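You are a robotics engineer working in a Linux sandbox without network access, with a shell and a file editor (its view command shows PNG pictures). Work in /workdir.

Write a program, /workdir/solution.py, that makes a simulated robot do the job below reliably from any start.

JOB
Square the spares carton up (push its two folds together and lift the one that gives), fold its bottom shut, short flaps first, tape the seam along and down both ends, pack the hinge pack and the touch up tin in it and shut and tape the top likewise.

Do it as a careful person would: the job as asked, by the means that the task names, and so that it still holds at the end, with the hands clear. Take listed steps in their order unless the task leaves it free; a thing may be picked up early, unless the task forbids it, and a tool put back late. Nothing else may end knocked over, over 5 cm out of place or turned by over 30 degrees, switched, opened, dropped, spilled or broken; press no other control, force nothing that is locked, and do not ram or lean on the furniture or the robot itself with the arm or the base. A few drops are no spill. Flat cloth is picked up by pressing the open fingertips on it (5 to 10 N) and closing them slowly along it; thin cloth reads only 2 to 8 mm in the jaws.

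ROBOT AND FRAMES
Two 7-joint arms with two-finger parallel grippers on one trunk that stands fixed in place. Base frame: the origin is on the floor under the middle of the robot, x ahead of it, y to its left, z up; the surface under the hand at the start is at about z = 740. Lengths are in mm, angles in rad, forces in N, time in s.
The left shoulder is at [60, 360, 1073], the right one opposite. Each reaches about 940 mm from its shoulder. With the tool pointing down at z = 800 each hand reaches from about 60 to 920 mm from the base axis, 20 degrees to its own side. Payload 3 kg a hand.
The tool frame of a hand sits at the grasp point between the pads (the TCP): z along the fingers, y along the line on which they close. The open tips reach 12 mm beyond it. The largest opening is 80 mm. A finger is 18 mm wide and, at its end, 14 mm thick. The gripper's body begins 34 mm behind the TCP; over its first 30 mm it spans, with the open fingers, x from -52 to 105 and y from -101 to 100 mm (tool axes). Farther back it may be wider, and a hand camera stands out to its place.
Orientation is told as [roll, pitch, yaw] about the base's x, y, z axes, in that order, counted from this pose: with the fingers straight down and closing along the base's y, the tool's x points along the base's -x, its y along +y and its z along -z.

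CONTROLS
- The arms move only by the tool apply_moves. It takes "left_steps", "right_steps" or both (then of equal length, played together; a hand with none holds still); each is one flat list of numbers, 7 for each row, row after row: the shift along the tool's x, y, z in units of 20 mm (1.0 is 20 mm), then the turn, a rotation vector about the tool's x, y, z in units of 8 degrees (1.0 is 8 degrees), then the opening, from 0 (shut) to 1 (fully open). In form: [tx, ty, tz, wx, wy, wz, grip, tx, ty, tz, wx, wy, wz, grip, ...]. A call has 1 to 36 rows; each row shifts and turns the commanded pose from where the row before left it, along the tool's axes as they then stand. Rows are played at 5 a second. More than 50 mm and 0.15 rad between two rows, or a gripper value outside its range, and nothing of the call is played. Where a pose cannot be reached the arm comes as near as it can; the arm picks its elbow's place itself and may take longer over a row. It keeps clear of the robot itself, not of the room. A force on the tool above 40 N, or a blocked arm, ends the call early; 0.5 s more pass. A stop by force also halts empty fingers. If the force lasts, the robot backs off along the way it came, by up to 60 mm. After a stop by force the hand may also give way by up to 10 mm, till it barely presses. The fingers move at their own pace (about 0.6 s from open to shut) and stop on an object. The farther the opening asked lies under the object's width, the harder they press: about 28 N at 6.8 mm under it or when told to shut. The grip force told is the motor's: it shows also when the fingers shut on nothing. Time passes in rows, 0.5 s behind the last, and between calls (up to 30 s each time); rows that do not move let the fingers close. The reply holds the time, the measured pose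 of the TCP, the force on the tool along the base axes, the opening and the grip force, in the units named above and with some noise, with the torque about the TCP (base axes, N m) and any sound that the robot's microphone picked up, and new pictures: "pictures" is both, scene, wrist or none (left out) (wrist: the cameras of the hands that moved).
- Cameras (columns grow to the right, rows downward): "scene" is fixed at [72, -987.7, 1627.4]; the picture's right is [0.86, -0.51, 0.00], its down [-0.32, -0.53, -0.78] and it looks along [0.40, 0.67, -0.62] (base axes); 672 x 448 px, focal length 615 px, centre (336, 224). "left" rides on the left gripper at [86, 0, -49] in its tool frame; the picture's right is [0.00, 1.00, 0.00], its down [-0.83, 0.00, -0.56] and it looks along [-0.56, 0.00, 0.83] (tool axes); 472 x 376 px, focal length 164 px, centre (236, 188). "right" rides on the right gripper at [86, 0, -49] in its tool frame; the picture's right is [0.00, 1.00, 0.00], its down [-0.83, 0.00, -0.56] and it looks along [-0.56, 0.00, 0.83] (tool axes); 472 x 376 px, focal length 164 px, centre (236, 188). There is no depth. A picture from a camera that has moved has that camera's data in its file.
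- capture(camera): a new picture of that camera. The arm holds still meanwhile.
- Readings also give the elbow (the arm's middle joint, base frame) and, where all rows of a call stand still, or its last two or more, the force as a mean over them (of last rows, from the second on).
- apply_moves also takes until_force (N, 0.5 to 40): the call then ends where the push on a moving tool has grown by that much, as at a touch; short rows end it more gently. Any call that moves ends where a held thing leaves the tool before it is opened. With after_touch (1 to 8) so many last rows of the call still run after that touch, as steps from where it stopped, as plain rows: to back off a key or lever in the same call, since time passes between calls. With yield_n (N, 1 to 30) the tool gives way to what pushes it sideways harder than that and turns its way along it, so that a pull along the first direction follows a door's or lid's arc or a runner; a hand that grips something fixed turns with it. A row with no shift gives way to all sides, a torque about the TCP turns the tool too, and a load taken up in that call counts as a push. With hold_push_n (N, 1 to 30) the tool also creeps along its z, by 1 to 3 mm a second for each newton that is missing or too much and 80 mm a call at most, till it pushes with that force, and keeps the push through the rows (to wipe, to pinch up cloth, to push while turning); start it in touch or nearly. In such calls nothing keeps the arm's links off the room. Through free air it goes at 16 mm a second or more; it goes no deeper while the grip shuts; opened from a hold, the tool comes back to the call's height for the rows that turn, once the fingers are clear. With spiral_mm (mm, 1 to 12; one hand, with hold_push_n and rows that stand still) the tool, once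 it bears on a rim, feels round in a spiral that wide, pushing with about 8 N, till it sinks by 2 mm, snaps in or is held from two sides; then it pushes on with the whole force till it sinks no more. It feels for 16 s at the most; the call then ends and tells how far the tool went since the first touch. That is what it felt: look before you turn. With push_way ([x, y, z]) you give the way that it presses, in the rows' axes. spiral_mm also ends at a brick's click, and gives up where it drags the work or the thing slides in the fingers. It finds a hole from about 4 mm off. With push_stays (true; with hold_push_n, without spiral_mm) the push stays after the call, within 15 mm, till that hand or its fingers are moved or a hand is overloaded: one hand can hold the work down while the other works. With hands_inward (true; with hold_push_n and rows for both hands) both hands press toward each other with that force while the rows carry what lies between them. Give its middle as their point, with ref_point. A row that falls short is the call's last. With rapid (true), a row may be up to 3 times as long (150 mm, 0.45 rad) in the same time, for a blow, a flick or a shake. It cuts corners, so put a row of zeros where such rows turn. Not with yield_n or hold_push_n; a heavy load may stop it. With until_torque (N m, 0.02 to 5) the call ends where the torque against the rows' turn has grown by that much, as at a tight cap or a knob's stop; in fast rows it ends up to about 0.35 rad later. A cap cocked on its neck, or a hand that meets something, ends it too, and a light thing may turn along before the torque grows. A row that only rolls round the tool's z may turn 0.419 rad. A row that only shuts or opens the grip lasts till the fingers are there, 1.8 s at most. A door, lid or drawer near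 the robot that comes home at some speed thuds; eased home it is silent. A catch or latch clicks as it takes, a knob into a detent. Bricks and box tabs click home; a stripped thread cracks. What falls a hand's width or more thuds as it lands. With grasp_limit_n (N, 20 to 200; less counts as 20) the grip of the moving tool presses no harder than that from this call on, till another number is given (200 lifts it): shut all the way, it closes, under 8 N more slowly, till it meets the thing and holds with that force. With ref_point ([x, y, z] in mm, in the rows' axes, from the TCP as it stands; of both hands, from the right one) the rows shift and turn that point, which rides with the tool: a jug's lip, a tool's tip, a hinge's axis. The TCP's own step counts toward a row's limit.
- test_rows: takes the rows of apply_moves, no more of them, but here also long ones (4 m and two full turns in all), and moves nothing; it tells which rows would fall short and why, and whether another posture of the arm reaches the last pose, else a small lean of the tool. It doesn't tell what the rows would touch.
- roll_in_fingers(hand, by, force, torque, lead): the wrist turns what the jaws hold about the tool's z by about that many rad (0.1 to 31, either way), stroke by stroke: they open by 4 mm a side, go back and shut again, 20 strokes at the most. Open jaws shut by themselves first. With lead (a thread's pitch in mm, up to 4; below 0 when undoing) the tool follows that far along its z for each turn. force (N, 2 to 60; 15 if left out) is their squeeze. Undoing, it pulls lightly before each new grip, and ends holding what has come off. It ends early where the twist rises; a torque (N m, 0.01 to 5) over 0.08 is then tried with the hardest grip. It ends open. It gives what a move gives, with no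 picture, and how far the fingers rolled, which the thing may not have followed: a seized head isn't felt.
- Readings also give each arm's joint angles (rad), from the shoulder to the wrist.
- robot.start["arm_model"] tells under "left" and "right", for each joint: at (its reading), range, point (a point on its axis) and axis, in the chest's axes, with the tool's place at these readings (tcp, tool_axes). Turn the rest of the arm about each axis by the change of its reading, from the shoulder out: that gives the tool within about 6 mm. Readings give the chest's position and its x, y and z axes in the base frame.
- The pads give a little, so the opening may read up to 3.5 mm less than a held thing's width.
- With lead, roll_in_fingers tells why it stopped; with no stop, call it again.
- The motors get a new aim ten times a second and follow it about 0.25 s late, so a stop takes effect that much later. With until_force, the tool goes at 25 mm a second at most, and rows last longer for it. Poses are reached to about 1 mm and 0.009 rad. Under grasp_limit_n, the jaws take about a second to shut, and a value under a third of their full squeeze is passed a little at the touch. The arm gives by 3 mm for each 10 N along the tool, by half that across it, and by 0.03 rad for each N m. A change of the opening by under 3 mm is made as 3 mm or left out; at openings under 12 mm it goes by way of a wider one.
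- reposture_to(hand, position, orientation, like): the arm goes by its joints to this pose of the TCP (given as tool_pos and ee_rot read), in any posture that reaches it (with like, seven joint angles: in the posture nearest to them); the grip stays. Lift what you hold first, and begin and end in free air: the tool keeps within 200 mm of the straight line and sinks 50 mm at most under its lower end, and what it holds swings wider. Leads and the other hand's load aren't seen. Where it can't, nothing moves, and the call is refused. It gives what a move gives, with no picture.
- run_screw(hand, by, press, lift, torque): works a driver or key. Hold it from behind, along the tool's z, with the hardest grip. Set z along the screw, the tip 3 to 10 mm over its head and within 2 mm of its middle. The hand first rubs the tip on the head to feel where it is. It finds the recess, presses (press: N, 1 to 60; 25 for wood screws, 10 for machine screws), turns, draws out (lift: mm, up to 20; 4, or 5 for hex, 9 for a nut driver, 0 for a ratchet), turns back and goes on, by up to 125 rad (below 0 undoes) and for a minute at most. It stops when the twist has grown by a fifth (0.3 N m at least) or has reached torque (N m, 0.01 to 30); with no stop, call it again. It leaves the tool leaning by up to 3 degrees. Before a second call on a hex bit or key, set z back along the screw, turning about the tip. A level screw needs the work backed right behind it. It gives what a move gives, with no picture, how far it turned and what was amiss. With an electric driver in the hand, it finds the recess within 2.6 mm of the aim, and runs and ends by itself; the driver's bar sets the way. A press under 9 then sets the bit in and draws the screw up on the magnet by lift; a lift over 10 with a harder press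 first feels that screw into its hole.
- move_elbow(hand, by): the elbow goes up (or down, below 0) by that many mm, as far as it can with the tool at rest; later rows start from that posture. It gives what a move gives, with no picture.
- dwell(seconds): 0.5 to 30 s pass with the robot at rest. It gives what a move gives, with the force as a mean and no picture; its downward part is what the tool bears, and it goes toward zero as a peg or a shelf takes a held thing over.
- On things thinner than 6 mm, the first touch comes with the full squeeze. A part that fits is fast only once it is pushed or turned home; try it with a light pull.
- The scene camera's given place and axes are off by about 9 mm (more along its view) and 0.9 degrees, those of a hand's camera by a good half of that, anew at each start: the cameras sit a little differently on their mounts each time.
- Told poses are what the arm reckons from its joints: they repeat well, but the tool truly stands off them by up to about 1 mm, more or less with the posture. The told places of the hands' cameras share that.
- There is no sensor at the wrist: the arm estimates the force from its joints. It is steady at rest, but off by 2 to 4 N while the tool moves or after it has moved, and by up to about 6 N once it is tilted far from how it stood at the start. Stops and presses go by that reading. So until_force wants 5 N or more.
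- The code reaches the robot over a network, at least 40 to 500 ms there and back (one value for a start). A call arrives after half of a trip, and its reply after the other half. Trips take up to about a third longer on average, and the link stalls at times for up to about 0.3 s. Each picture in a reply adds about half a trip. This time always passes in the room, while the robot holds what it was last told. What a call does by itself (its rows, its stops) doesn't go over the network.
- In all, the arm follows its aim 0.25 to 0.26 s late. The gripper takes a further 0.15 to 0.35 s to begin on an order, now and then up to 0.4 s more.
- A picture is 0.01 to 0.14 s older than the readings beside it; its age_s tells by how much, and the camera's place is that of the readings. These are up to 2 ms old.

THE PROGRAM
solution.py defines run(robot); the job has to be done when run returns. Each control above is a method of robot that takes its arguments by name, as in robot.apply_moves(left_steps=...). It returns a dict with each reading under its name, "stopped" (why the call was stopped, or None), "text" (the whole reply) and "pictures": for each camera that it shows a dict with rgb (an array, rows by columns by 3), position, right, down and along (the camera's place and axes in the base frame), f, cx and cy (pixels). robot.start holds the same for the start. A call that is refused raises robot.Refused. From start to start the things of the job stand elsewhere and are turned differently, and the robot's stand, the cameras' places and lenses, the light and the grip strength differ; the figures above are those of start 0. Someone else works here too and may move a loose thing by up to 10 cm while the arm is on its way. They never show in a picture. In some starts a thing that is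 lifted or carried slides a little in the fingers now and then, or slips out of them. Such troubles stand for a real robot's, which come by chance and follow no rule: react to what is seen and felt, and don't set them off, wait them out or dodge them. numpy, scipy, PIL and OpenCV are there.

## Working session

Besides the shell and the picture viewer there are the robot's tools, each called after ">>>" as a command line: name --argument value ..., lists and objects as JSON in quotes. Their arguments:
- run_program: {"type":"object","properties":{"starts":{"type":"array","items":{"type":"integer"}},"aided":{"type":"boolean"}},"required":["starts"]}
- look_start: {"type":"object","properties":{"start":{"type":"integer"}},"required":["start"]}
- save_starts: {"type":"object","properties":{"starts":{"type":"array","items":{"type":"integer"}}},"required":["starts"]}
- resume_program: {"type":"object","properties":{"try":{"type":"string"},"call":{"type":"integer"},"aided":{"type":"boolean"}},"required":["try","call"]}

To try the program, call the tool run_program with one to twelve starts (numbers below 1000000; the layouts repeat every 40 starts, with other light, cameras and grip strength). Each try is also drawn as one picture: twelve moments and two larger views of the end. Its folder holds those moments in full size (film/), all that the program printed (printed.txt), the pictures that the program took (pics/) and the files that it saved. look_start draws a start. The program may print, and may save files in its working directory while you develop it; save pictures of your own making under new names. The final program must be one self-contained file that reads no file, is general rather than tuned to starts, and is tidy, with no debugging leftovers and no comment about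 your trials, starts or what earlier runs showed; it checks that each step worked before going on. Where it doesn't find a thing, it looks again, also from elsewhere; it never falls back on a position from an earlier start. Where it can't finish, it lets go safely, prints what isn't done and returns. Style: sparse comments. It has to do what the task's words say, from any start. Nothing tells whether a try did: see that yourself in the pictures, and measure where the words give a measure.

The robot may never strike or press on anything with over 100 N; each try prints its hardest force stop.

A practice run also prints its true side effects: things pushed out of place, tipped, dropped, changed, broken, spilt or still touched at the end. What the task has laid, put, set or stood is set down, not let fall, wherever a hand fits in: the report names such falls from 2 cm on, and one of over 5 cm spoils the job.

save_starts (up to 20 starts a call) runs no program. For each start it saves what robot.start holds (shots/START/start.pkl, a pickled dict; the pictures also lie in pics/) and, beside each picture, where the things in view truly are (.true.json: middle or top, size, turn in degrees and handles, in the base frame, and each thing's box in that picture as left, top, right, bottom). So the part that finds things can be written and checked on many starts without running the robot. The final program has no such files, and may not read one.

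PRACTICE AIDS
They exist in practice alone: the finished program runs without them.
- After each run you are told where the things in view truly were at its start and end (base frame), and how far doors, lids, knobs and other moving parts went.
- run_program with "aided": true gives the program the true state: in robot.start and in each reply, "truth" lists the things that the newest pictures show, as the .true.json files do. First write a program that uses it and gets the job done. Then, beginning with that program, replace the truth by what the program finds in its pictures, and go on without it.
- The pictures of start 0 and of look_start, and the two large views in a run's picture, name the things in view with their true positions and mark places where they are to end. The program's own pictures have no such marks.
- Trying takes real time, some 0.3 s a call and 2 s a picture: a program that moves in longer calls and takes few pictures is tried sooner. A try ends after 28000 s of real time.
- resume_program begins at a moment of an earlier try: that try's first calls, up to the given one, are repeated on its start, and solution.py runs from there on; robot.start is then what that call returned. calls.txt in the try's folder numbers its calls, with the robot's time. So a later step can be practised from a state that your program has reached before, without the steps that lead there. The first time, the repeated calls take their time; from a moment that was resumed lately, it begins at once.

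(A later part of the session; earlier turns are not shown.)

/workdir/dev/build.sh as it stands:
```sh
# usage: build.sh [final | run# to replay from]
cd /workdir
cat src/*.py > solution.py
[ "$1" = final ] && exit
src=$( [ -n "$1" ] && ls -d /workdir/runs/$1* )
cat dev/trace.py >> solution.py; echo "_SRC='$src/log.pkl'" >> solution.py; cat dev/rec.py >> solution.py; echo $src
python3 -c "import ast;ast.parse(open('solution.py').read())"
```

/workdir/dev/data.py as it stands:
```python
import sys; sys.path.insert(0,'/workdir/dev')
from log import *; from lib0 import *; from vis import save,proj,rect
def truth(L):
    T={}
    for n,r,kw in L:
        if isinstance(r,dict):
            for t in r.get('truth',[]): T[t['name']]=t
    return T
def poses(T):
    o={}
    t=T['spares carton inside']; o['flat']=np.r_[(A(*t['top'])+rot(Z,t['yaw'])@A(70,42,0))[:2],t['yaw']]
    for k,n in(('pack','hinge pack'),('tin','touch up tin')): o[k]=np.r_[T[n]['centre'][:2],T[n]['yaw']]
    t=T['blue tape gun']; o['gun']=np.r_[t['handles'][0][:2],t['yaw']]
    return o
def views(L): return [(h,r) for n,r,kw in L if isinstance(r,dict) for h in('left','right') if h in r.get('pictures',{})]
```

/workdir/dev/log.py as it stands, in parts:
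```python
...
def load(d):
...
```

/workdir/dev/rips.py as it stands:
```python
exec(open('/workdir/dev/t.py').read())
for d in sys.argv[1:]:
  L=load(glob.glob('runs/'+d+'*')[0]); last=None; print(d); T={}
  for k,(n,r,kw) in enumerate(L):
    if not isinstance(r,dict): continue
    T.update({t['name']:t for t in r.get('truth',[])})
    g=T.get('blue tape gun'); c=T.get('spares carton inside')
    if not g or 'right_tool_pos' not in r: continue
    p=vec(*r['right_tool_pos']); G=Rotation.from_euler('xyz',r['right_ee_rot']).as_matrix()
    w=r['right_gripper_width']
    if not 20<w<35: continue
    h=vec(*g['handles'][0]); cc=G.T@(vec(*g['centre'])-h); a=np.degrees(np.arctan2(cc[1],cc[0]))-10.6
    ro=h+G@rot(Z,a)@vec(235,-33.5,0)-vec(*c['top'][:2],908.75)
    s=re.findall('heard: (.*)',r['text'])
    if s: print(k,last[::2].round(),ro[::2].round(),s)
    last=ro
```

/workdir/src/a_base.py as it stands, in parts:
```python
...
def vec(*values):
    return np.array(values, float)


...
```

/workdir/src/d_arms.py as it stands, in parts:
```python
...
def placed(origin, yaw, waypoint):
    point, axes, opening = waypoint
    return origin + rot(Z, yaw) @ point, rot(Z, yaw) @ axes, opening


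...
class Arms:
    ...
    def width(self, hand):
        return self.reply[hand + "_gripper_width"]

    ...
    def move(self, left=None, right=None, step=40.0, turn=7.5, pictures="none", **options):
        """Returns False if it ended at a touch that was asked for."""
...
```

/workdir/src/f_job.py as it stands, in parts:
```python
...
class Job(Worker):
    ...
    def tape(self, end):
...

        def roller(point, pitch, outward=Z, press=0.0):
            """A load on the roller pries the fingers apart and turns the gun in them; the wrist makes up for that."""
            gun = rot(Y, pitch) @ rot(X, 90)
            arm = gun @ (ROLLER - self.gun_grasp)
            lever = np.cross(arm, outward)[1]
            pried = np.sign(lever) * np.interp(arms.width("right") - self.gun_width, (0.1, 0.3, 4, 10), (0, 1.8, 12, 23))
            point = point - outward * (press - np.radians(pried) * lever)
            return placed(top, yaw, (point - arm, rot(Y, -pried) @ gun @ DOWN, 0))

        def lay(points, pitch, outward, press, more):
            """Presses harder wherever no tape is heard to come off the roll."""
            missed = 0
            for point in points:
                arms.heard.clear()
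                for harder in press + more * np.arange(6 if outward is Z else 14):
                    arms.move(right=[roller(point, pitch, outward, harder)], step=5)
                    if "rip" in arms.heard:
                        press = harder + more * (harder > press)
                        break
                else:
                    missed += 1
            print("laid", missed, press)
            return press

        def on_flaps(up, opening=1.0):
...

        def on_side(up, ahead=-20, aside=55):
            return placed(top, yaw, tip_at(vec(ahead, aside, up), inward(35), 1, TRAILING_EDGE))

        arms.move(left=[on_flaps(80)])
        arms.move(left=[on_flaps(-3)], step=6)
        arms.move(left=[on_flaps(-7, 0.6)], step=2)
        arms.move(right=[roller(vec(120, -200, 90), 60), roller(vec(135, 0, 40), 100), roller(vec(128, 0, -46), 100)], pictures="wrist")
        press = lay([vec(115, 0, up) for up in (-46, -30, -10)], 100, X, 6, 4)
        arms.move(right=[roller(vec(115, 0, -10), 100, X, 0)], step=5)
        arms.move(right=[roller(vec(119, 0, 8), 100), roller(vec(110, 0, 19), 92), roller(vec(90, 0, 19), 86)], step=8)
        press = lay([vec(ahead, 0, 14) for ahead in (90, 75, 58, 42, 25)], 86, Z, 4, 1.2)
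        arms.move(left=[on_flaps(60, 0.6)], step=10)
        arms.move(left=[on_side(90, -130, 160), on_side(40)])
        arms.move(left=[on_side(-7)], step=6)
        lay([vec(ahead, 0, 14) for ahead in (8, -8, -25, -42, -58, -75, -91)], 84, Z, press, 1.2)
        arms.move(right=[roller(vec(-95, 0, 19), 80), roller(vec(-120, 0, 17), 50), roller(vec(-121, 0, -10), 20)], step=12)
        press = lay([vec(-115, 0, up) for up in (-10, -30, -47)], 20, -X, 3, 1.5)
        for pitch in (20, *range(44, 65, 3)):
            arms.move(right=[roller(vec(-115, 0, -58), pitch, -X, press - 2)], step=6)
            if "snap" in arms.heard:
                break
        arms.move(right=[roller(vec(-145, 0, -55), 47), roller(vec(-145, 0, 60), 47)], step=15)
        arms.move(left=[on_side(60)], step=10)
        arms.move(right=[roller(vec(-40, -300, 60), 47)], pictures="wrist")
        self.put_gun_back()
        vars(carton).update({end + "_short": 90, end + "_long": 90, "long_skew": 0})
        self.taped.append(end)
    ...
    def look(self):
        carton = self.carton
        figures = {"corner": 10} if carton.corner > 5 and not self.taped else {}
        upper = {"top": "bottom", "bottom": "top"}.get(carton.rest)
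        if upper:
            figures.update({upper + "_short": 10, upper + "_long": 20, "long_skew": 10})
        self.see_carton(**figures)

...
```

>>> run_program --starts '[61,58,76]' --aided true

```text
start 61: the program ran to its end; ended at 391 s after 150 calls; force stops 0; side effects: none; picture: runs/046_start61/film.png
truly, at the start (base frame, mm): hinge pack middle [548.0, 226.0, 760.0], turned -129.0 degrees; spares carton inside top [706.0, 148.0, 813.0], turned -100.0 degrees; touch up tin middle [560.0, 57.0, 769.0], turned 64.0 degrees; circuit breaker middle [635.0, 475.0, 778.0], turned -90.0 degrees; circuit breaker middle [635.0, 525.0, 778.0], turned -90.0 degrees; thumb screw middle [535.0, 560.0, 758.0], turned -90.0 degrees; fault current switch middle [635.0, 590.0, 778.0], turned -90.0 degrees; spares carton back bottom flap middle [640.0, 18.0, 751.0], turned to 0.0 degrees (shut 90.0, open 0.0); circuit breaker middle [765.0, 490.0, 778.0], turned -90.0 degrees; blue tape gun middle [641.0, -294.0, 769.0], turned 10.0 degrees; circuit breaker middle [765.0, 540.0, 778.0], turned -90.0 degrees; spares carton back wall middle [723.0, 3.0, 751.0], turned to 178.0 degrees (shut 90.0, open 0.0); circuit breaker middle [765.0, 590.0, 778.0], turned -90.0 degrees; spares carton left bottom flap middle [674.0, 185.0, 748.0], turned to 0.0 degrees (shut 90.0, open 0.0); spares carton back top flap middle [805.0, -12.0, 751.0], turned to 0.0 degrees (shut 90.0, open 0.0); spares carton front bottom flap middle [665.0, 156.0, 742.0], turned to 0.0 degrees (shut 90.0, open 0.0)
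truly, at the end (base frame, mm): spares carton middle [601.0, 90.0, 790.0], turned 6.0 degrees; hinge pack middle [770.0, 376.0, 760.0], turned -135.0 degrees; touch up tin middle [535.0, 376.0, 769.0], turned 45.0 degrees; spares carton back top flap middle [616.0, -53.0, 874.0], turned to 1.0 degrees (shut 90.0, open 0.0); spares carton front top flap middle [601.0, 89.0, 874.0], turned to 1.0 degrees (shut 90.0, open 0.0); spares carton right top flap middle [710.0, 29.0, 870.0], turned to -0.8 degrees (shut 90.0, open 0.0); spares carton left top flap middle [507.0, 7.0, 870.0], turned to 0.0 degrees (shut 90.0, open 0.0); blue tape gun middle [645.0, -293.0, 769.0], turned 10.0 degrees; spares carton back wall middle [616.0, -53.0, 790.0], turned to 90.2 degrees (shut 90.0, open 0.0); spares carton right wall middle [710.0, 29.0, 790.0], turned to 89.8 degrees (shut 90.0, open 0.0); spares carton left wall middle [507.0, 7.0, 790.0], turned to 89.8 degrees (shut 90.0, open 0.0); circuit breaker middle [635.0, 475.0, 778.0], turned -90.0 degrees; spares carton back bottom flap middle [612.0, -18.0, 742.0], turned to 90.2 degrees (shut 90.0, open 0.0)
truly, parts that move: spares carton back bottom flap turns from 90 (shut) to 0 (open) degrees: 0 at the start, -0.1 to 90.3 on the way, 90.2 at the end; spares carton back wall turns from 90 (shut) to 0 (open) degrees: 178 at the start, 75.7 to 178 on the way, 90.2 at the end; spares carton left bottom flap turns from 90 (shut) to 0 (open) degrees: 0 at the start, 0 to 94.3 on the way, 89.9 at the end; spares carton back top flap turns from 90 (shut) to 0 (open) degrees: 0 at the start, -0.9 to 7.6 on the way, 1 at the end; spares carton front bottom flap turns from 90 (shut) to 0 (open) degrees: 0 at the start, 0 to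 90.3 on the way, 90.2 at the end; spares carton left wall turns from 90 (shut) to 0 (open) degrees: 2 at the start, 2 to 104.3 on the way, 89.8 at the end; spares carton left top flap turns from 90 (shut) to 0 (open) degrees: 0 at the start, 0 to 0 on the way, 0 at the end; spares carton front top flap turns from 90 (shut) to 0 (open) degrees: 0 at the start, -4.3 to 1.9 on the way, 1 at the end
CRASH

start 58: the program ran to its end; ended at 523 s after 224 calls; force stops 1, the hardest at 44 N; side effects: spares carton back top is still touched; spares carton right top is still touched; spares carton front top is still touched; picture: runs/046_start58/film.png
truly, at the start (base frame, mm): spares carton middle [601.0, -161.0, 742.0], turned 27.0 degrees; hinge pack middle [551.0, 69.0, 760.0], turned 11.0 degrees; spares carton inside top [620.0, -198.0, 813.0], turned 27.0 degrees; touch up tin middle [707.0, 123.0, 769.0], turned 32.0 degrees; blue tape gun middle [678.0, -415.0, 769.0], turned 7.0 degrees; thumb screw middle [535.0, 510.0, 758.0], turned -90.0 degrees; spares carton left bottom flap middle [610.0, -245.0, 748.0], turned to 0.0 degrees (shut 90.0, open 0.0); spares carton front bottom flap middle [639.0, -235.0, 742.0], turned to 0.0 degrees (shut 90.0, open 0.0); fault current switch middle [635.0, 540.0, 778.0], turned -90.0 degrees; spares carton left wall middle [574.0, -174.0, 748.0], turned to 2.0 degrees (shut 90.0, open 0.0); circuit breaker middle [635.0, 475.0, 778.0], turned -90.0 degrees; circuit breaker middle [635.0, 425.0, 778.0], turned -90.0 degrees; spares carton back bottom flap middle [764.0, -172.0, 751.0], turned to 0.0 degrees (shut 90.0, open 0.0); spares carton left top flap middle [538.0, -103.0, 748.0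], turned to 0.0 degrees (shut 90.0, open 0.0); spares carton front top flap middle [563.0, -86.0, 742.0], turned to 0.0 degrees (shut 90.0, open 0.0); spares carton back wall middle [726.0, -97.0, 751.0], turned to 178.0 degrees (shut 90.0, open 0.0)
truly, at the end (base frame, mm): spares carton middle [664.0, -3.0, 790.0], turned -70.0 degrees; hinge pack middle [616.0, -70.0, 767.0], turned 20.0 degrees; spares carton right top flap middle [620.0, -92.0, 848.0], turned to 67.9 degrees (shut 90.0, open 0.0); spares carton back top flap middle [533.0, -50.0, 873.0], turned to 7.5 degrees (shut 90.0, open 0.0); spares carton left top flap middle [574.0, 38.0, 848.0], turned to 67.4 degrees (shut 90.0, open 0.0); spares carton front top flap middle [660.0, -5.0, 873.0], turned to 7.4 degrees (shut 90.0, open 0.0); spares carton right wall middle [631.0, -123.0, 790.0], turned to 89.9 degrees (shut 90.0, open 0.0); spares carton back wall middle [529.0, -51.0, 790.0], turned to 90.1 degrees (shut 90.0, open 0.0); spares carton left wall middle [563.0, 69.0, 790.0], turned to 89.9 degrees (shut 90.0, open 0.0); spares carton right bottom flap middle [619.0, -90.0, 745.0], turned to 89.7 degrees (shut 90.0, open 0.0); spares carton back bottom flap middle [563.0, -40.0, 742.0], turned to 90.0 degrees (shut 90.0, open 0.0); blue tape gun middle [678.0, -411.0, 769.0], turned 7.0 degrees; spares carton leaflet middle [973.0, -222.0, 873.0], turned -84.0 degrees; circuit breaker middle [765.0, 440.0, 778.0], turned -90.0 degrees
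truly, parts that move: spares carton left bottom flap turns from 90 (shut) to 0 (open) degrees: 0 at the start, 0 to 93.9 on the way, 89.7 at the end; spares carton front bottom flap turns from 90 (shut) to 0 (open) degrees: 0 at the start, 0 to 90.2 on the way, 90 at the end; spares carton left wall turns from 90 (shut) to 0 (open) degrees: 2 at the start, 2 to 105 on the way, 89.9 at the end; spares carton back bottom flap turns from 90 (shut) to 0 (open) degrees: 0 at the start, 0 to 90.3 on the way, 90 at the end; spares carton left top flap turns from 90 (shut) to 0 (open) degrees: 0 at the start, -3.2 to 67.5 on the way, 67.4 at the end; spares carton front top flap turns from 90 (shut) to 0 (open) degrees: 0 at the start, -55 to 7.4 on the way, 7.4 at the end; spares carton back wall turns from 90 (shut) to 0 (open) degrees: 178 at the start, 75 to 178 on the way, 90.1 at the end; spares carton back top flap turns from 90 (shut) to 0 (open) degrees: 0 at the start, -52.9 to 9 on the way, 7.5 at the end
CRASH

start 76: the program ran to its end; ended at 466 s after 182 calls; force stops 1, the hardest at 42 N; side effects: spares carton left top is still touched; spares carton back top is still touched; spares carton right top is still touched; picture: runs/046_start76/film.png
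truly, at the start (base frame, mm): spares carton middle [650.0, 40.0, 742.0], turned -90.0 degrees; hinge pack middle [604.0, 305.0, 760.0], turned -20.0 degrees; spares carton inside top [608.0, 40.0, 813.0], turned -90.0 degrees; touch up tin middle [780.0, 295.0, 769.0], turned -169.0 degrees; spares carton back bottom flap middle [566.0, -100.0, 751.0], turned to 0.0 degrees (shut 90.0, open 0.0); spares carton right bottom flap middle [570.0, -130.0, 744.0], turned to -0.0 degrees (shut 90.0, open 0.0); spares carton back wall middle [650.0, -100.0, 751.0], turned to 178.0 degrees (shut 90.0, open 0.0); spares carton right wall middle [650.0, -130.0, 744.0], turned to 2.0 degrees (shut 90.0, open 0.0); spares carton front bottom flap middle [566.0, 40.0, 742.0], turned to 0.0 degrees (shut 90.0, open 0.0); spares carton left bottom flap middle [570.0, 70.0, 748.0], turned to 0.0 degrees (shut 90.0, open 0.0); spares carton left wall middle [650.0, 70.0, 748.0], turned to 2.0 degrees (shut 90.0, open 0.0); spares carton back top flap middle [734.0, -100.0, 751.0], turned to 0.0 degrees (shut 90.0, open 0.0); spares carton right top flap middle [730.0, -130.0, 744.0], turned to -0.0 degrees (shut 90.0, open 0.0); circuit breaker middle [635.0, 525.0, 778.0], turned -90.0 degrees; spares carton front top flap middle [734.0, 40.0, 742.0], turned to 0.0 degrees (shut 90.0, open 0.0); spares carton left top flap middle [730.0, 70.0, 748.0], turned to 0.0 degrees (shut 90.0, open 0.0)
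truly, at the end (base frame, mm): spares carton middle [653.0, -67.0, 788.0], turned -102.0 degrees; hinge pack middle [574.0, -94.0, 783.0], turned -12.0 degrees; spares carton left top flap middle [618.0, 17.0, 871.0], turned to 49.9 degrees (shut 90.0, open 0.0); spares carton right top flap middle [584.0, -120.0, 855.0], turned to 80.1 degrees (shut 90.0, open 0.0); spares carton back top flap middle [541.0, -42.0, 905.0], turned to 4.4 degrees (shut 90.0, open 0.0); spares carton right wall middle [564.0, -152.0, 806.0], turned to 89.8 degrees (shut 90.0, open 0.0); spares carton left wall middle [607.0, 47.0, 806.0], turned to 89.8 degrees (shut 90.0, open 0.0); spares carton back wall middle [518.0, -37.0, 824.0], turned to 90.2 degrees (shut 90.0, open 0.0); spares carton right bottom flap middle [560.0, -115.0, 763.0], turned to 89.7 degrees (shut 90.0, open 0.0); spares carton front top flap middle [685.0, -74.0, 864.0], turned to -20.5 degrees (shut 90.0, open 0.0); blue tape gun middle [664.0, -346.0, 769.0], turned 10.0 degrees; spares carton leaflet middle [989.0, -40.0, 873.0], turned -90.0 degrees
truly, parts that move: spares carton back bottom flap turns from 90 (shut) to 0 (open) degrees: 0 at the start, 0 to 90.3 on the way, 90 at the end; spares carton right bottom flap turns from 90 (shut) to 0 (open) degrees: -0 at the start, -0 to 93.8 on the way, 89.7 at the end; spares carton back wall turns from 90 (shut) to 0 (open) degrees: 178 at the start, 81.5 to 178 on the way, 90.2 at the end; spares carton right wall turns from 90 (shut) to 0 (open) degrees: 2 at the start, 2 to 98.5 on the way, 89.8 at the end; spares carton front bottom flap turns from 90 (shut) to 0 (open) degrees: 0 at the start, 0 to 90.2 on the way, 90 at the end; spares carton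 left bottom flap turns from 90 (shut) to 0 (open) degrees: 0 at the start, 0 to 94.1 on the way, 89.7 at the end; spares carton left wall turns from 90 (shut) to 0 (open) degrees: 2 at the start, 2 to 98.5 on the way, 89.8 at the end; spares carton back top flap turns from 90 (shut) to 0 (open) degrees: 0 at the start, -53.6 to 10 on the way, 4.4 at the end
CRASH
```

```bash
cd /workdir; cat > dev/p.sh <<'E'
# usage: p.sh run_dir_prefix [from regex] [lines]
f=$(ls -d /workdir/runs/$1*|head -1)/out.txt
sed -n "/${2:-^#1 }/,\$p" $f | grep -vE '^(  File|    [^ ]|    +[~^]|Traceback)' | sed -E 's/ [a-z]{3}=-?[12]\b//g; s/ lw=(89|90|91|2)\b//; s/spares carton //; s/ .bf=90//g; s/ t[0-9]+ / /; s/-0\b/0/g; s/ \(the readings are from.*//; s/, approached as far as the arm can//' | cut -c1-230 | head -${3:-400}
E
sh dev/p.sh 046_start58 'take_gun' 160
```

```text
#90 take_gun:867 R[563 -333 1060] F[1 1 -1] bbf=40 fbf=40 lbf=86 rbf=86 
#91 hover:649 R[680 -428 914] F[0 0 0] bbf=40 fbf=40 lbf=86 rbf=86 
   SEE tape gun q0.75 [ 587.  -443.7    7.4] {} err [0.  0.3 0.4]
#92 take_gun:870 R[650 -433 818] F[1 -1 1] bbf=40 fbf=40 lbf=86 rbf=86 
#93 take_gun:871 R[650 -433 768] F[1 -1 1] bbf=40 fbf=40 lbf=86 rbf=86 
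#94 take_gun:873 R[650 -433 768] F[1 -1 1] w22.1 bbf=40 fbf=40 lbf=86 rbf=86 in[64 0 -1] p0 d0 
#95 take_gun:877 R[700 -392 861] F[-2 -2 -5] w22.1 bbf=40 fbf=40 lbf=86 rbf=86 in[63 0 -1] p0 d0 
#96 take_gun:879 R[700 -393 1032] F[-2 -2 -5] w22.1 bbf=40 fbf=40 lbf=86 rbf=86 in[63 0 -1] p0 d0 
#97 tape:925 L[520 -28 1005] F[0 2 4] bbf=40 fbf=40 lbf=86 rbf=86 in[63 0 0] p0 d-1 
#98 tape:926 L[519 -30 929] F[-1 1 17] bbf=80 fbf=79 lbf=89 rbf=89 in[64 0 0] p-1 d-1 
#99 tape:927 L[520 -28 924] F[-1 2 13] ftf=4 in[64 0 0] p-1 d-1 
#100 tape:928 L[520 -28 924] F[-2 2 14] R[787 -22 1025] F[-3 -4 -3] w22.1 ftf=4 in[63 0 -1] p0 d-1 
#101 lay:910 L[520 -28 924] F[-2 2 14] R[769 -23 1026] F[3 -4 -4] w22.1 ftf=4 in[63 0 0] p0 d-1 heard: rip
#102 lay:910 L[520 -28 924] F[-1 2 14] w48.8 R[770 -23 1042] F[0 -4 -5] w22.1 ftf=4 in[63 0 -1] p0 d-1 
#103 lay:910 L[519 -28 924] F[-2 2 14] R[766 -23 1042] F[4 -5 -4] w22.1 ftf=4 in[63 1 -1] p1 d-1 heard: rip
#104 lay:910 L[519 -28 924] F[-4 2 14] R[762 -24 1061] F[3 -4 -6] w22.4 ftf=4 in[62 3 0] p2 d-1 heard: rip
laid 0 14
#105 tape:930 L[519 -28 924] F[-1 1 14] R[778 -22 1061] F[-4 -4 -4] w22.1 ftf=4 in[62 0 0] p0 d-1 
#106 tape:931 L[519 -28 924] F[-1 2 14] w48.8 R[708 -23 1100] F[-2 -3 -5] w22.1 ftf=4 in[62 0 0] p0 d-1 
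#107 lay:910 L[519 -28 924] F[-1 1 13] R[707 -23 1095] F[-3 -5 5] w22.1 ftf=4 in[62 0 0] p-1 d-1 heard: rip
#108 lay:910 L[519 -28 923] F[0 1 13] R[693 -23 1095] F[0 -4 6] w22.1 ftf=4 in[62 1 -1] p0 d-1 heard: rip
#109 lay:910 L[519 -28 923] F[0 1 13] R[677 -23 1095] F[0 -4 6] w22.1 ftf=4 in[62 1 0] p0 d-1 heard: rip
#110 lay:910 L[519 -28 923] F[0 1 13] w48.8 R[660 -23 1095] F[0 -4 6] w22.1 ftf=4 in[62 1 0] p0 d-1 heard: rip
#111 lay:910 L[519 -28 923] F[0 1 13] w48.8 R[643 -23 1095] F[0 -4 6] w22.1 ftf=4 in[62 1 0] p0 d-1 heard: rip
laid 0 4.0
#112 tape:933 L[519 -27 985] F[1 1 1] ftf=3 in[62 1 -1] p0 d-1 
#113 tape:934 L[571 27 966] F[3 0 1] R[643 -23 1095] F[-3 -3 6] w22.1 in[62 1 -1] p0 d-1 
#114 tape:935 L[571 27 924] F[-1 2 14] in[62 1 0] p0 d-1 
#115 lay:910 L[571 27 924] F[0 2 14] R[619 -23 1096] F[0 -4 4] w22.1 in[63 1 -1] p0 d0 heard: rip
#116 lay:910 L[571 27 924] F[0 2 14] R[604 -23 1096] F[0 -5 3] w22.1 in[62 0 0] p0 d-1 heard: rip
#117 lay:910 L[571 27 924] F[0 2 14] R[587 -24 1096] F[0 -4 6] w22.1 in[63 1 0] p0 d-1 heard: rip
#118 lay:910 L[571 27 924] F[0 2 14] R[570 -24 1096] F[0 -4 6] w22.1 in[63 0 -1] p0 d0 heard: rip
#119 lay:910 L[571 27 924] F[0 2 14] R[554 -24 1096] F[-1 -4 6] w22.1 in[63 1 0] p0 d0 heard: rip
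#120 lay:910 L[571 27 924] F[-1 2 14] R[537 -24 1096] F[-1 -3 7] w22.1 in[63 1 -1] p0 d0 heard: rip
#121 lay:910 L[571 27 924] F[0 2 14] R[521 -24 1096] F[-1 -4 8] w22.1 in[63 1 -1] p0 d0 heard: rip
laid 0 4.0
#122 tape:937 L[572 27 924] F[0 2 14] R[326 -26 987] F[-1 -3 -2] w22.1 in[64 0 -1] p-1 d0 
#123 lay:910 L[573 27 923] F[4 0 13] R[333 -25 986] F[-9 -4 -3] w22.1 in[63 1 -1] p0 d-1 heard: rip
#124 lay:910 L[573 27 923] F[4 0 13] R[333 -25 967] F[-8 -4 0] w22.1 in[64 0 0] p-1 d-1 
#125 lay:910 L[573 27 923] F[4 1 13] R[334 -25 966] F[-10 -4 -1] w22.1 in[63 0 -1] p0 d0 
#126 lay:910 L[574 28 923] F[5 0 13] R[335 -25 966] F[-11 -4 0] w22.1 in[63 0 -1] p-1 d0 
#127 lay:910 L[574 28 924] F[7 0 12] R[336 -25 967] F[-12 -4 -1] w22.1 in[63 0 -1] p-1 d0 
#128 lay:910 L[574 28 924] F[7 0 12] R[337 -25 966] F[-12 -4 -2] w22.1 in[63 -1 -1] p-1 d0 heard: rip
#129 lay:910 L[574 28 924] F[7 0 12] R[339 -24 949] F[-13 -6 -1] w22.4 in[64 -2 -1] p-2 d-1 
#130 lay:910 L[574 28 924] F[7 0 12] R[338 -25 948] F[-10 -4 -2] w22.8 in[64 -3 -1] p-4 d0 
#131 lay:910 L[574 28 924] F[7 0 12] R[338 -25 949] F[-10 -4 -3] w23.1 in[64 -4 -1] p-4 d0 
#132 lay:910 L[574 28 924] F[7 0 11] R[338 -25 948] F[-11 -4 -4] w23.4 in[63 -5 -1] p-5 d0 
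#133 lay:910 L[574 28 924] F[7 0 12] R[338 -25 949] F[-10 -4 -4] w23.8 in[64 -6 -2] p-6 d0 
#134 lay:910 L[574 28 924] F[7 0 11] R[338 -25 949] F[-11 -6 -3] w23.8 in[64 -7 -1] p-7 d0 
#135 lay:910 L[574 28 924] F[7 0 12] R[340 -25 948] F[-12 -5 -3] w24.1 in[64 -9 -1] p-8 d0 
#136 lay:910 L[574 28 924] F[7 0 12] R[340 -25 949] F[-11 -4 -4] w24.4 in[64 -9 -1] p-9 d0 
#137 lay:910 L[574 28 924] F[7 0 12] R[340 -25 949] F[-11 -4 -2] w24.8 in[64 -10 -2] p-10 d0 
#138 lay:910 L[574 28 924] F[7 0 12] R[340 -26 949] F[-9 -4 -4] w24.8 in[64 -11 -2] p-11 d1 
#139 lay:910 L[574 28 924] F[7 1 12] R[342 -25 949] F[-11 -4 -3] w25.1 in[64 -12 -1] p-12 d0 
#140 lay:910 L[574 28 924] F[7 0 12] R[342 -25 948] F[-11 -4 -2] w25.4 in[64 -13 -2] p-12 d1 
#141 lay:910 L[574 28 924] F[7 0 11] R[342 -25 948] F[-9 -4 -3] w25.4 in[64 -14 -2] p-13 d0 
#142 lay:910 L[574 28 924] F[7 0 12] R[343 -25 949] F[-10 -5 -2] w25.7 in[63 -15 -2] p-14 d0 
laid 1 10.5
#143 tape:940 L[574 28 924] F[6 0 12] R[324 -25 938] F[-1 -5 -3] w25.7 in[64 -15 -1] p-14 d0 
#144 tape:940 L[574 28 924] F[6 1 13] R[363 -25 992] F[-3 -3 -4] w25.7 in[63 -14 -2] p-14 d0 
#145 tape:940 L[574 28 924] F[6 1 13] R[370 -25 997] F[-3 -4 -5] w25.7 in[64 -15 -1] p-14 d0 
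#146 tape:940 L[574 28 924] F[6 1 13] R[377 -25 1001] F[-4 -4 -4] w25.7 in[64 -15 -1] p-14 d0 
#147 tape:940 L[574 28 924] F[6 1 13] R[385 -25 1006] F[-4 -3 -5] w25.7 in[64 -14 -1] p-14 d0 
#148 tape:940 L[574 28 924] F[6 1 13] R[392 -24 1010] F[-5 -4 -5] w25.7 in[64 -15 -2] p-14 d1 
#149 tape:940 L[574 28 924] F[6 1 14] R[399 -25 1013] F[-4 -4 -5] w25.7 in[63 -15 -2] p-14 d0 
#150 tape:940 L[574 28 924] F[6 1 13] R[407 -26 1016] F[-4 -4 -4] w25.7 in[64 -14 -1] p-14 d0 
#151 tape:943 L[574 28 924] F[6 1 12] R[359 -26 1132] F[-2 -4 -5] w25.7 in[63 -14 -2] p-14 d0 heard: snap
#152 tape:944 L[572 27 985] F[2 2 2] in[63 -14 -2] p-14 d0 
#153 tape:945 R[465 -325 1132] F[-3 -4 -4] w25.7 in[63 -15 -2] p-14 d0 
#154 put_gun_back:884 R[701 -393 885] F[-4 -2 -5] w25.7 in[64 -15 -1] p-14 d0 
#155 put_gun_back:885 R[654 -433 769] F[0 0 3] w22.1 in[66 -1 -4] p-1 d2 
#156 put_gun_back:886 R[654 -433 769] F[1 -1 0] 
#157 put_gun_back:887 R[653 -434 898] F[0 -1 -1] 
#158 see_carton:634 L[592 98 1057] F[0 -1 -1] R[597 -151 1055] F[0 -2 -1] 
   SEE q0.91 [596.8 -26.7   0.9] {'bottom_short': 90, 'bottom_long': 78, 'long_skew': 1} err [0.2  0.3 0.1]
#159 lay_on_end:962 L[551 106 967] F[2 0 1] R[560 -160 965] F[0 -1 0] 
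#160 lay_on_end:963 L[552 65 886] F[6 0 4] R[559 -117 884] F[-2 -4 1] 
#161 lay_on_end:964 L[553 59 887] F[2 13 6] R[561 -112 884] F[-2 -18 2] 
#162 lay_on_end:965 L[630 53 895] F[6 12 5] R[631 -120 893] F[-5 -15 1] 
#163 lay_on_end:966 L[627 56 886] F[6 0 3] R[631 -124 884] F[-2 -3 0] 
#164 lay_on_end:967 L[627 107 906] F[5 0 4] R[631 -175 904] F[-3 -3 0] 
#165 lay_on_end:968 L[627 145 1006] F[3 0 2] R[632 -213 1002] F[-1 -1 1] 
#166 see_carton:634 L[600 90 1075] F[0 1 -1] R[604 -159 1073] F[0 -1 0] 
   SEE q0.74 [602.4 -33.3   2.1] {} err [0.1  0.7  0.1]
#167 tip_up:773 L[432 -17 1027] F[0 1 -1] R[562 -333 1059] F[0 -1 0] 
#168 tip_up:774 L[447 -40 947] F[2 1 6] 
#169 tip_up:775 L[502 -37 947] F[2 0 5] 
#170 tip_up:776 L[501 -37 947] F[2 0 5] w3.3 
#171 tip_up:779 L[694 -35 904] F[0 1 -1] w3.3 ltf=-3 
#172 tip_up:780 L[694 -34 903] F[1 1 0] 
#173 tip_up:781 L[694 -34 963] F[2 0 2] 
#174 see_carton:634 L[592 91 1063] F[0 1 1] R[596 -159 1062] F[1 0 -1] 
   SEE q0.73 [595.6 -37.7   1.1] {'top_short': 6, 'top_long': 15, 'long_skew': 0} err [0.9 0.7  1.1]
#175 spread_long_flaps:982 L[592 16 912] F[2 0 1] R[598 -90 912] F[0 -1 1] 
#176 spread_long_flaps:984 L[590 75 889] F[1 -4 6] R[599 -149 888] F[0 4 5] btf=-53 ftf=-53 
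#177 spread_long_flaps:985 L[591 56 958] F[0 1 -1] R[599 -130 956] F[0 -1 -2] btf=-24 ftf=-24 
#178 see_carton:634 L[592 88 1062] F[1 0 -1] R[597 -162 1060] F[1 -2 0] btf=-24 ftf=-24 
   SEE q0.60 [595.1 -49.5   1.7] {'top_short': 6, 'top_long': -27, 'long_skew': 33} err [0.9 -3.   0.7]
#179 pick:671 L[515 265 1061] F[0 0 1] R[562 -335 1059] F[0 1 0] btf=-24 ftf=-24 
#180 hover:649 L[515 265 911] F[1 -1 0] btf=-24 ftf=-24 
   SEE hinge pack q0.90 [520.1 264.7  89.9] {} err [ 1.1 0.3 0.1]
#181 pick:673 L[516 264 821] F[2 1 2] btf=-24 ftf=-24 
#182 pick:674 L[516 264 780] F[1 0 0] btf=-24 ftf=-24 
#183 pick:676 L[516 264 780] F[0 1 2] w48.8 btf=-24 ftf=-24 in[-3 -1 20] t0 
#184 pick:678 L[516 265 795] F[0 0 -2] w48.8 btf=-24 ftf=-24 in[-3 0 20] t0 
#185 put_in:993 L[516 265 966] F[-1 0 -2] w48.8 btf=-24 ftf=-24 in[-2 0 21] t0 
#186 put_in:994 L[550 -51 868] F[1 0 -2] w48.8 btf=-24 ftf=-24 in[-2 0 21] t0 
#187 put_in:995 L[551 -52 828] F[-1 0 13] w48.8 btf=-40 ftf=-48 in[-2 0 20] t0 
#188 put_in:996 L[552 -53 823] F[-1 -1 15] w48.8 btf=-44 ftf=-55 in[-2 0 20] t0 
#189 put_in:997 L[552 -52 827] F[0 3 4] btf=-42 ftf=-49 
#190 put_in:998 L[551 -50 944] F[1 0 0] btf=-24 ftf=-26 
#191 see_carton:634 L[592 76 1063] F[2 0 1] R[596 -173 1061] F[1 -2 -1] btf=-24 ftf=-26 
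   SEE q0.59 [594.8 -50.2   1.6] {'top_short': 6, 'top_long': -26, 'long_skew': 30} err [0.7 -3.7 0.4]
#192 pick:671 L[724 255 1064] F[0 -1 1] R[562 -334 1058] F[1 0 1] btf=-24 ftf=-26 
#193 hover:649 L[724 254 923] F[-1 0 1] btf=-24 ftf=-26 
   SEE touch up tin q0.80 [727.7 254.3 -43.3] {} err [ 0.7 0.7  4.7]
#194 pick:673 L[724 255 834] F[1 1 0] btf=-24 ftf=-26 
#195 pick:674 L[723 255 793] F[1 0 2] btf=-24 ftf=-26 
#196 pick:676 L[724 255 793] F[1 0 2] w55.8 btf=-24 ftf=-26 in[-1 0 24] t0 
#197 pick:678 L[723 255 808] F[0 0 -2] w55.8 btf=-24 ftf=-26 in[0 0 24] t0 
#198 put_in:993 L[723 255 978] F[1 0 -3] w55.8 btf=-24 ftf=-26 in[0 0 24] t0 
#199 put_in:994 L[634 -48 867] F[-1 1 -1] w55.8 btf=-24 ftf=-26 in[0 0 24] t0 
#200 put_in:995 L[635 -50 829] F[0 -1 12] w55.8 btf=-39 ftf=-46 in[0 0 24] t0 
#201 put_in:996 L[635 -52 824] F[0 -1 17] w55.8 btf=-43 ftf=-54 in[-1 0 24] t1 
#202 put_in:997 L[635 -52 827] F[0 1 3] btf=-40 ftf=-49 
#203 put_in:998 L[634 -48 943] F[1 0 0] btf=-24 ftf=-27 
#204 see_carton:634 L[591 75 1063] F[-1 1 0] R[596 -174 1060] F[0 -2 0] btf=-24 ftf=-27 
   SEE q0.57 [595.1 -50.2   1.5] {'top_short': 6, 'top_long': -26, 'long_skew': 30} err [0.9 -3.2 0.5]
#205 raise_long_flaps:1007 L[588 95 914] F[0 1 2] R[601 -193 911] F[0 0 2] btf=-24 ftf=-27 
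#206 raise_long_flaps:1008 L[590 28 917] F[-3 0 15] R[599 -128 907] F[-1 -5 0] btf=9 ftf=5 
#207 raise_long_flaps:1009 L[589 71 959] F[2 -2 -1] R[600 -169 956] F[0 0 -2] btf=-9 ftf=-6 
#208 see_carton:634 L[592 75 1062] F[1 1 0] R[596 -174 1059] F[1 0 -1] btf=-9 ftf=-6 
   SEE q0.60 [594.8 -48.3   2. ] {'top_short': 6, 'top_long': -3, 'long_skew': 12} err [-1.2 -1.3  1. ]
#209 turn_seam_across:1021 L[693 -44 979] F[-1 1 1] R[563 -333 1058] F[1 0 -1] btf=-9 ftf=-6 
#210 turn_seam_across:1022 L[693 -45 903] F[-1 0 1] btf=-9 ftf=-6 
#211 turn_seam_across:1023 L[694 -44 903] F[2 0 1] w3.0 btf=-9 ftf=-6 
#212 turn_seam_across:1024 L[592 67 906] F[2 -2 -2] w3.0 btf=-9 ftf=-6 
#213 turn_seam_across:1025 L[592 67 904] F[0 0 -1] w3.0 btf=-9 ftf=-6 
#214 turn_seam_across:1026 L[592 67 903] F[1 -2 0] btf=-9 ftf=-6 
#215 turn_seam_across:1027 L[592 67 973] F[0 0 0] btf=-9 ftf=-6 
#216 see_carton:634 L[592 90 1063] F[0 0 0] R[596 -158 1060] F[0 0 0] btf=-9 ftf=-6 
   SEE q0.70 [591.1 -35.5  90. ] {'top_short': 16, 'top_long': -3, 'long_skew': 2} err [ 0.6 -1.   1. ]
#217 fold_short_flaps:802 L[588 99 906] F[4 0 3] R[593 -169 902] F[-2 -3 1] btf=-9 ftf=-6 
#218 fold_short_flaps:803 L[588 40 865] F[4 2 8] R[593 -109 861] F[-3 -4 6] btf=-9 ftf=-6 ltf=65 rtf=70 
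#219 fold_short_flaps:804 L[588 100 921] F[5 -1 3] R[592 -168 917] F[-3 -2 0] btf=-9 ftf=-6 ltf=30 rtf=33 
#220 fold_short_flaps:805 L[588 110 984] F[1 0 0] R[593 -180 980] F[-1 -1 -1] btf=-9 ftf=-6 ltf=30 rtf=33 
#221 see_carton:634 L[588 89 1063] F[-1 0 1] R[592 -159 1060] F[1 -1 -1] btf=-9 ftf=-6 ltf=30 rtf=33 
   SEE q0.69 [591.3 -32.   90.2] {'top_short': 42, 'top_long': -3, 'long_skew': 2} err [0.3 3.  0.2]
#222 fold_long_flaps:814 L[650 103 916] F[3 0 3] R[531 -165 912] F[-3 -3 1] btf=-9 ftf=-6 ltf=30 rtf=33 
#223 fold_long_flaps:815 L[635 41 876] F[3 3 6] R[546 -104 873] F[-3 -5 2] btf=-6 ftf=-5 ltf=68 rtf=77 
#224 fold_long_flaps:817 L[625 56 892] F[7 2 7] R[565 -112 883] F[-8 -7 5] btf=8 ftf=7 ltf=67 rtf=68 stopped in row 27 (right hand): the force on the tool passed its limit at 44 N
fold_long_flaps: stopped in row 27 (right hand): the force on the tool passed its limit at 44 N
                     right=[placed(origin, yaw + 180, waypoint) for waypoint in path], **options)
<run_path>.Trouble: stopped in row 27 (right hand): the force on the tool passed its limit at 44 N
```

```bash
cd /workdir; python3 dev/rips.py 046_start58 046_start61 046_start76 | tr '\n' ';' | tr -s ' ' | sed "s/\['rip'\]//g; s/046/\n046/g"; echo; grep -h laid runs/046_start{61,76}/out.txt | tr '\n' ' '; sh dev/p.sh 046_start61 '^#146' 12;  sh dev/p.sh 046_start76 | grep -B8 -A6 'laid' | tail -15 | sed -E 's/L\[[^F]*//'; grep -c . runs/046_start61/out.txt; python3 - <<'E'
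exec(open('/workdir/dev/t.py').read())
for d in glob.glob('runs/046*'):
    print(d,max(r['right_grasp_force'] for _,r,_ in load(d) if isinstance(r,dict) and 'right_grasp_force' in r))
E
```

```text
046_start58;101 [129. -47.] [115. -47.] ;103 [116. -32.] [115. -33.] ;104 [115. -33.] [115. -16.] ;107 [92. 16.] [90. 12.] ;108 [90. 12.] [77. 11.] ;109 [77. 11.] [62. 11.] ;110 [62. 11.] [44. 11.] ;111 [44. 11.] [27. 11.] ;115 [26. 11.] [ 9. 12.] ;116 [ 9. 12.] [-6. 12.] ;117 [-6. 12.] [-23. 12.] ;118 [-23. 12.] [-40. 12.] ;119 [-40. 12.] [-56. 12.] ;120 [-56. 12.] [-73. 12.] ;121 [-73. 12.] [-88. 12.] ;123 [-121. -15.] [-116. -18.] ;128 [-115. -38.] [-116. -41.] ;151 [-151. -62.] [-219. 51.] ['snap'];
046_start61;96 [130. -45.] [114. -46.] ;98 [114. -30.] [116. -32.] ;99 [116. -32.] [114. -13.] ;102 [92. 18.] [90. 12.] ;103 [90. 12.] [77. 11.] ;104 [77. 11.] [58. 12.] ;105 [58. 12.] [44. 11.] ;106 [44. 11.] [27. 11.] ;110 [25. 12.] [ 9. 12.] ;111 [ 9. 12.] [-6. 12.] ;112 [-6. 12.] [-23. 12.] ;113 [-23. 12.] [-40. 12.] ;114 [-40. 12.] [-56. 12.] ;115 [-56. 12.] [-73. 12.] ;116 [-73. 12.] [-89. 12.] ;118 [-120. -14.] [-117. -16.] ;119 [-117. -16.] [-117. -36.] ;120 [-117. -36.] [-117. -53.] ;124 [-115. -61.] [-118. -62.] ['snap'];
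046_start76;79 [129. -45.] [116. -46.] ;81 [115. -31.] [115. -31.] ;82 [115. -31.] [114. -12.] ;85 [91. 18.] [89. 12.] ;86 [89. 12.] [76. 11.] ;87 [76. 11.] [58. 12.] ;88 [58. 12.] [42. 12.] ;89 [42. 12.] [25. 12.] ;93 [26. 11.] [ 9. 12.] ;94 [ 9. 12.] [-7. 12.] ;95 [-7. 12.] [-22. 12.] ;96 [-22. 12.] [-40. 12.] ;97 [-40. 12.] [-56. 12.] ;98 [-56. 12.] [-73. 12.] ;99 [-73. 12.] [-88. 12.] ;101 [-119. -12.] [-116. -16.] ;102 [-116. -16.] [-116. -35.] ;103 [-116. -35.] [-117. -54.] ;108 [-117. -59.] [-119. -61.] ['snap'];
laid 0 14 laid 0 4.0 laid 0 4.0 laid 0 3.0 laid 0 14 laid 0 4.0 laid 0 4.0 laid 0 3.0 #146 tip_up:780 L[698 19 938] F[-1 2 1] 
#147 tip_up:781 L[698 20 998] F[0 1 -1] 
#148 see_carton:634 L[597 144 1077] F[-1 1 0] R[598 -103 1077] F[-2 -1 1] 
   SEE q0.35 [595.   21.2  0. ] {'top_short': 0, 'top_long': 0, 'long_skew': -12} err [-13.5   2.7  -6. ]
#149 see_carton:634 L[527 189 1107] F[-1 0 -2] R[528 -148 1106] F[0 0 0] 
   SEE q0.40 [595.   21.2  0. ] {'top_short': 0, 'top_long': 0, 'long_skew': -12} err [-13.5   2.7  -6. ]
#150 see_carton:634 L[617 249 1136] F[-1 1 -1] R[618 -208 1137] F[-2 0 1] 
   SEE q0.46 [595.   21.2  0. ] {'top_short': 0, 'top_long': 0, 'long_skew': -12} err [-13.5   2.7  -6. ]
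<run_path>.Trouble: the carton was not found
#97 lay:910 F[-2 3 14] R[554 -22 1096] F[0 3 1] w22.0 in[62 -1 -1] p0 d0 heard: rip
#98 lay:910 F[-2 3 14] R[537 -22 1096] F[1 4 3] w22.0 in[62 -2 -2] p0 d0 heard: rip
#99 lay:910 F[-2 3 14] R[521 -23 1096] F[2 3 3] w22.0 in[62 -1 -1] p0 d0 heard: rip
laid 0 4.0
#100 tape:937 F[-4 3 15] R[324 -22 988] F[-2 3 -8] w22.0 in[60 -1 0] p0 d-1 
#101 lay:910 F[0 1 14] R[331 -22 988] F[-7 3 -6] w22.0 in[60 -1 -1] p0 d0 heard: rip
#102 lay:910 F[1 1 13] R[331 -22 968] F[-6 4 -7] w22.0 in[60 -1 -1] p-1 d0 heard: rip
#103 lay:910 F[0 1 14] R[331 -21 951] F[-6 4 -7] w22.0 in[61 -2 -1] p-1 d0 heard: rip
laid 0 3.0
#104 tape:940 F[0 1 14] R[331 -22 940] F[-4 3 -6] w22.0 in[61 -1 0] p0 d-1 
#105 tape:940 F[0 2 15] R[381 -22 993] F[-2 4 -9] w22.3 in[61 -2 -1] p-1 d-1 
#106 tape:940 F[0 1 14] R[384 -22 999] F[0 2 -7] w22.3 in[61 -2 -1] p-1 d0 
#107 tape:940 F[0 2 14] R[391 -22 1003] F[-1 4 -7] w22.0 in[61 -3 -1] p-1 d-1 
#108 tape:940 F[1 1 14] R[403 -21 1008] F[-8 3 -4] w22.0 in[61 -2 -1] p-1 d0 heard: snap
#109 tape:943 F[1 1 14] R[358 -22 1117] F[-1 4 -8] w22.0 in[62 -2 -1] p-1 d-1 
196
runs/046_start58 32.6
runs/046_start61 37.4
runs/046_start76 29.6
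```

```bash
cd /workdir
cat > dev/ed.py <<'E'
def ed(path,*pairs):
    path='/workdir/src/'+path; s=open(path).read()
    for a,b in zip(pairs[::2],pairs[1::2]):
        assert s.count(a)==1,(s.count(a),a)
        s=s.replace(a,b)
    open(path,'w').write(s)
def between(path,a,b,new):
    path='/workdir/src/'+path; s=open(path).read(); i=s.index(a); j=s.index(b,i+1) if b else len(s)
    open(path,'w').write(s[:i]+new+s[j:])
E
python3 - <<'E'
exec(open('dev/ed.py').read())
ed('f_job.py','''            point = point - outward * (press - np.radians(pried) * lever)
            return placed(top, yaw, (point - arm, ''','''            return placed(top, yaw, (point - outward * press - arm, ''',
'''            lever = np.cross(arm, outward)[1]
            pried = np.sign(lever) * np.interp(arms.width("right") - self.gun_width, (0.1, 0.3, 4, 10), (0, 1.8, 12, 23))
''','''            pried = np.interp(arms.width("right") - self.gun_width, (0.1, 0.3, 4, 10), (0, 1.8, 12, 23))
            pried *= np.sign(np.cross(arm, outward)[1])
''',
"np.arange(6 if outward is Z else 14)","np.arange(6)",
"                        press = harder + more * (harder > press)\n","",
'''            print("laid", missed, press)
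            return press
''','''            print("laid", missed)
''',
"press = lay([vec(115, 0, up) for up in (-46, -30, -10)], 100, X, 6, 4)","lay([vec(115, 0, up) for up in (-46, -29, -8)], 100, X, 9, 3)",
'''        arms.move(right=[roller(vec(115, 0, -10), 100, X, 0)], step=5)
''','''        arms.move(right=[roller(vec(115, 0, -8), 100)], step=5, turn=3)
''',
"outward=Z, press=0.0","outward=0 * Z, press=0.0",
"press = lay([vec(ahead, 0, 14) for ahead in (90,","lay([vec(ahead, 0, 14) for ahead in (90,",
"84, Z, press, 1.2)","84, Z, 4, 1.2)",
"roller(vec(-121, 0, -10), 20)]","roller(vec(-121, 0, -4), 20)]",
"press = lay([vec(-115, 0, up) for up in (-10, -30, -47)]","lay([vec(-115, 0, up) for up in (-4, -24, -42)]",
"roller(vec(-115, 0, -58), pitch, -X, press - 2)","roller(vec(-115, 0, -53), pitch, -X, 2)",
"for pitch in (20, *range(44, 65, 3)):","for pitch in (30, *range(48, 65, 3)):",
"        if upper:\n","        if upper and upper not in self.taped:\n")
E
sh dev/build.sh
```

```text
(no output)
```

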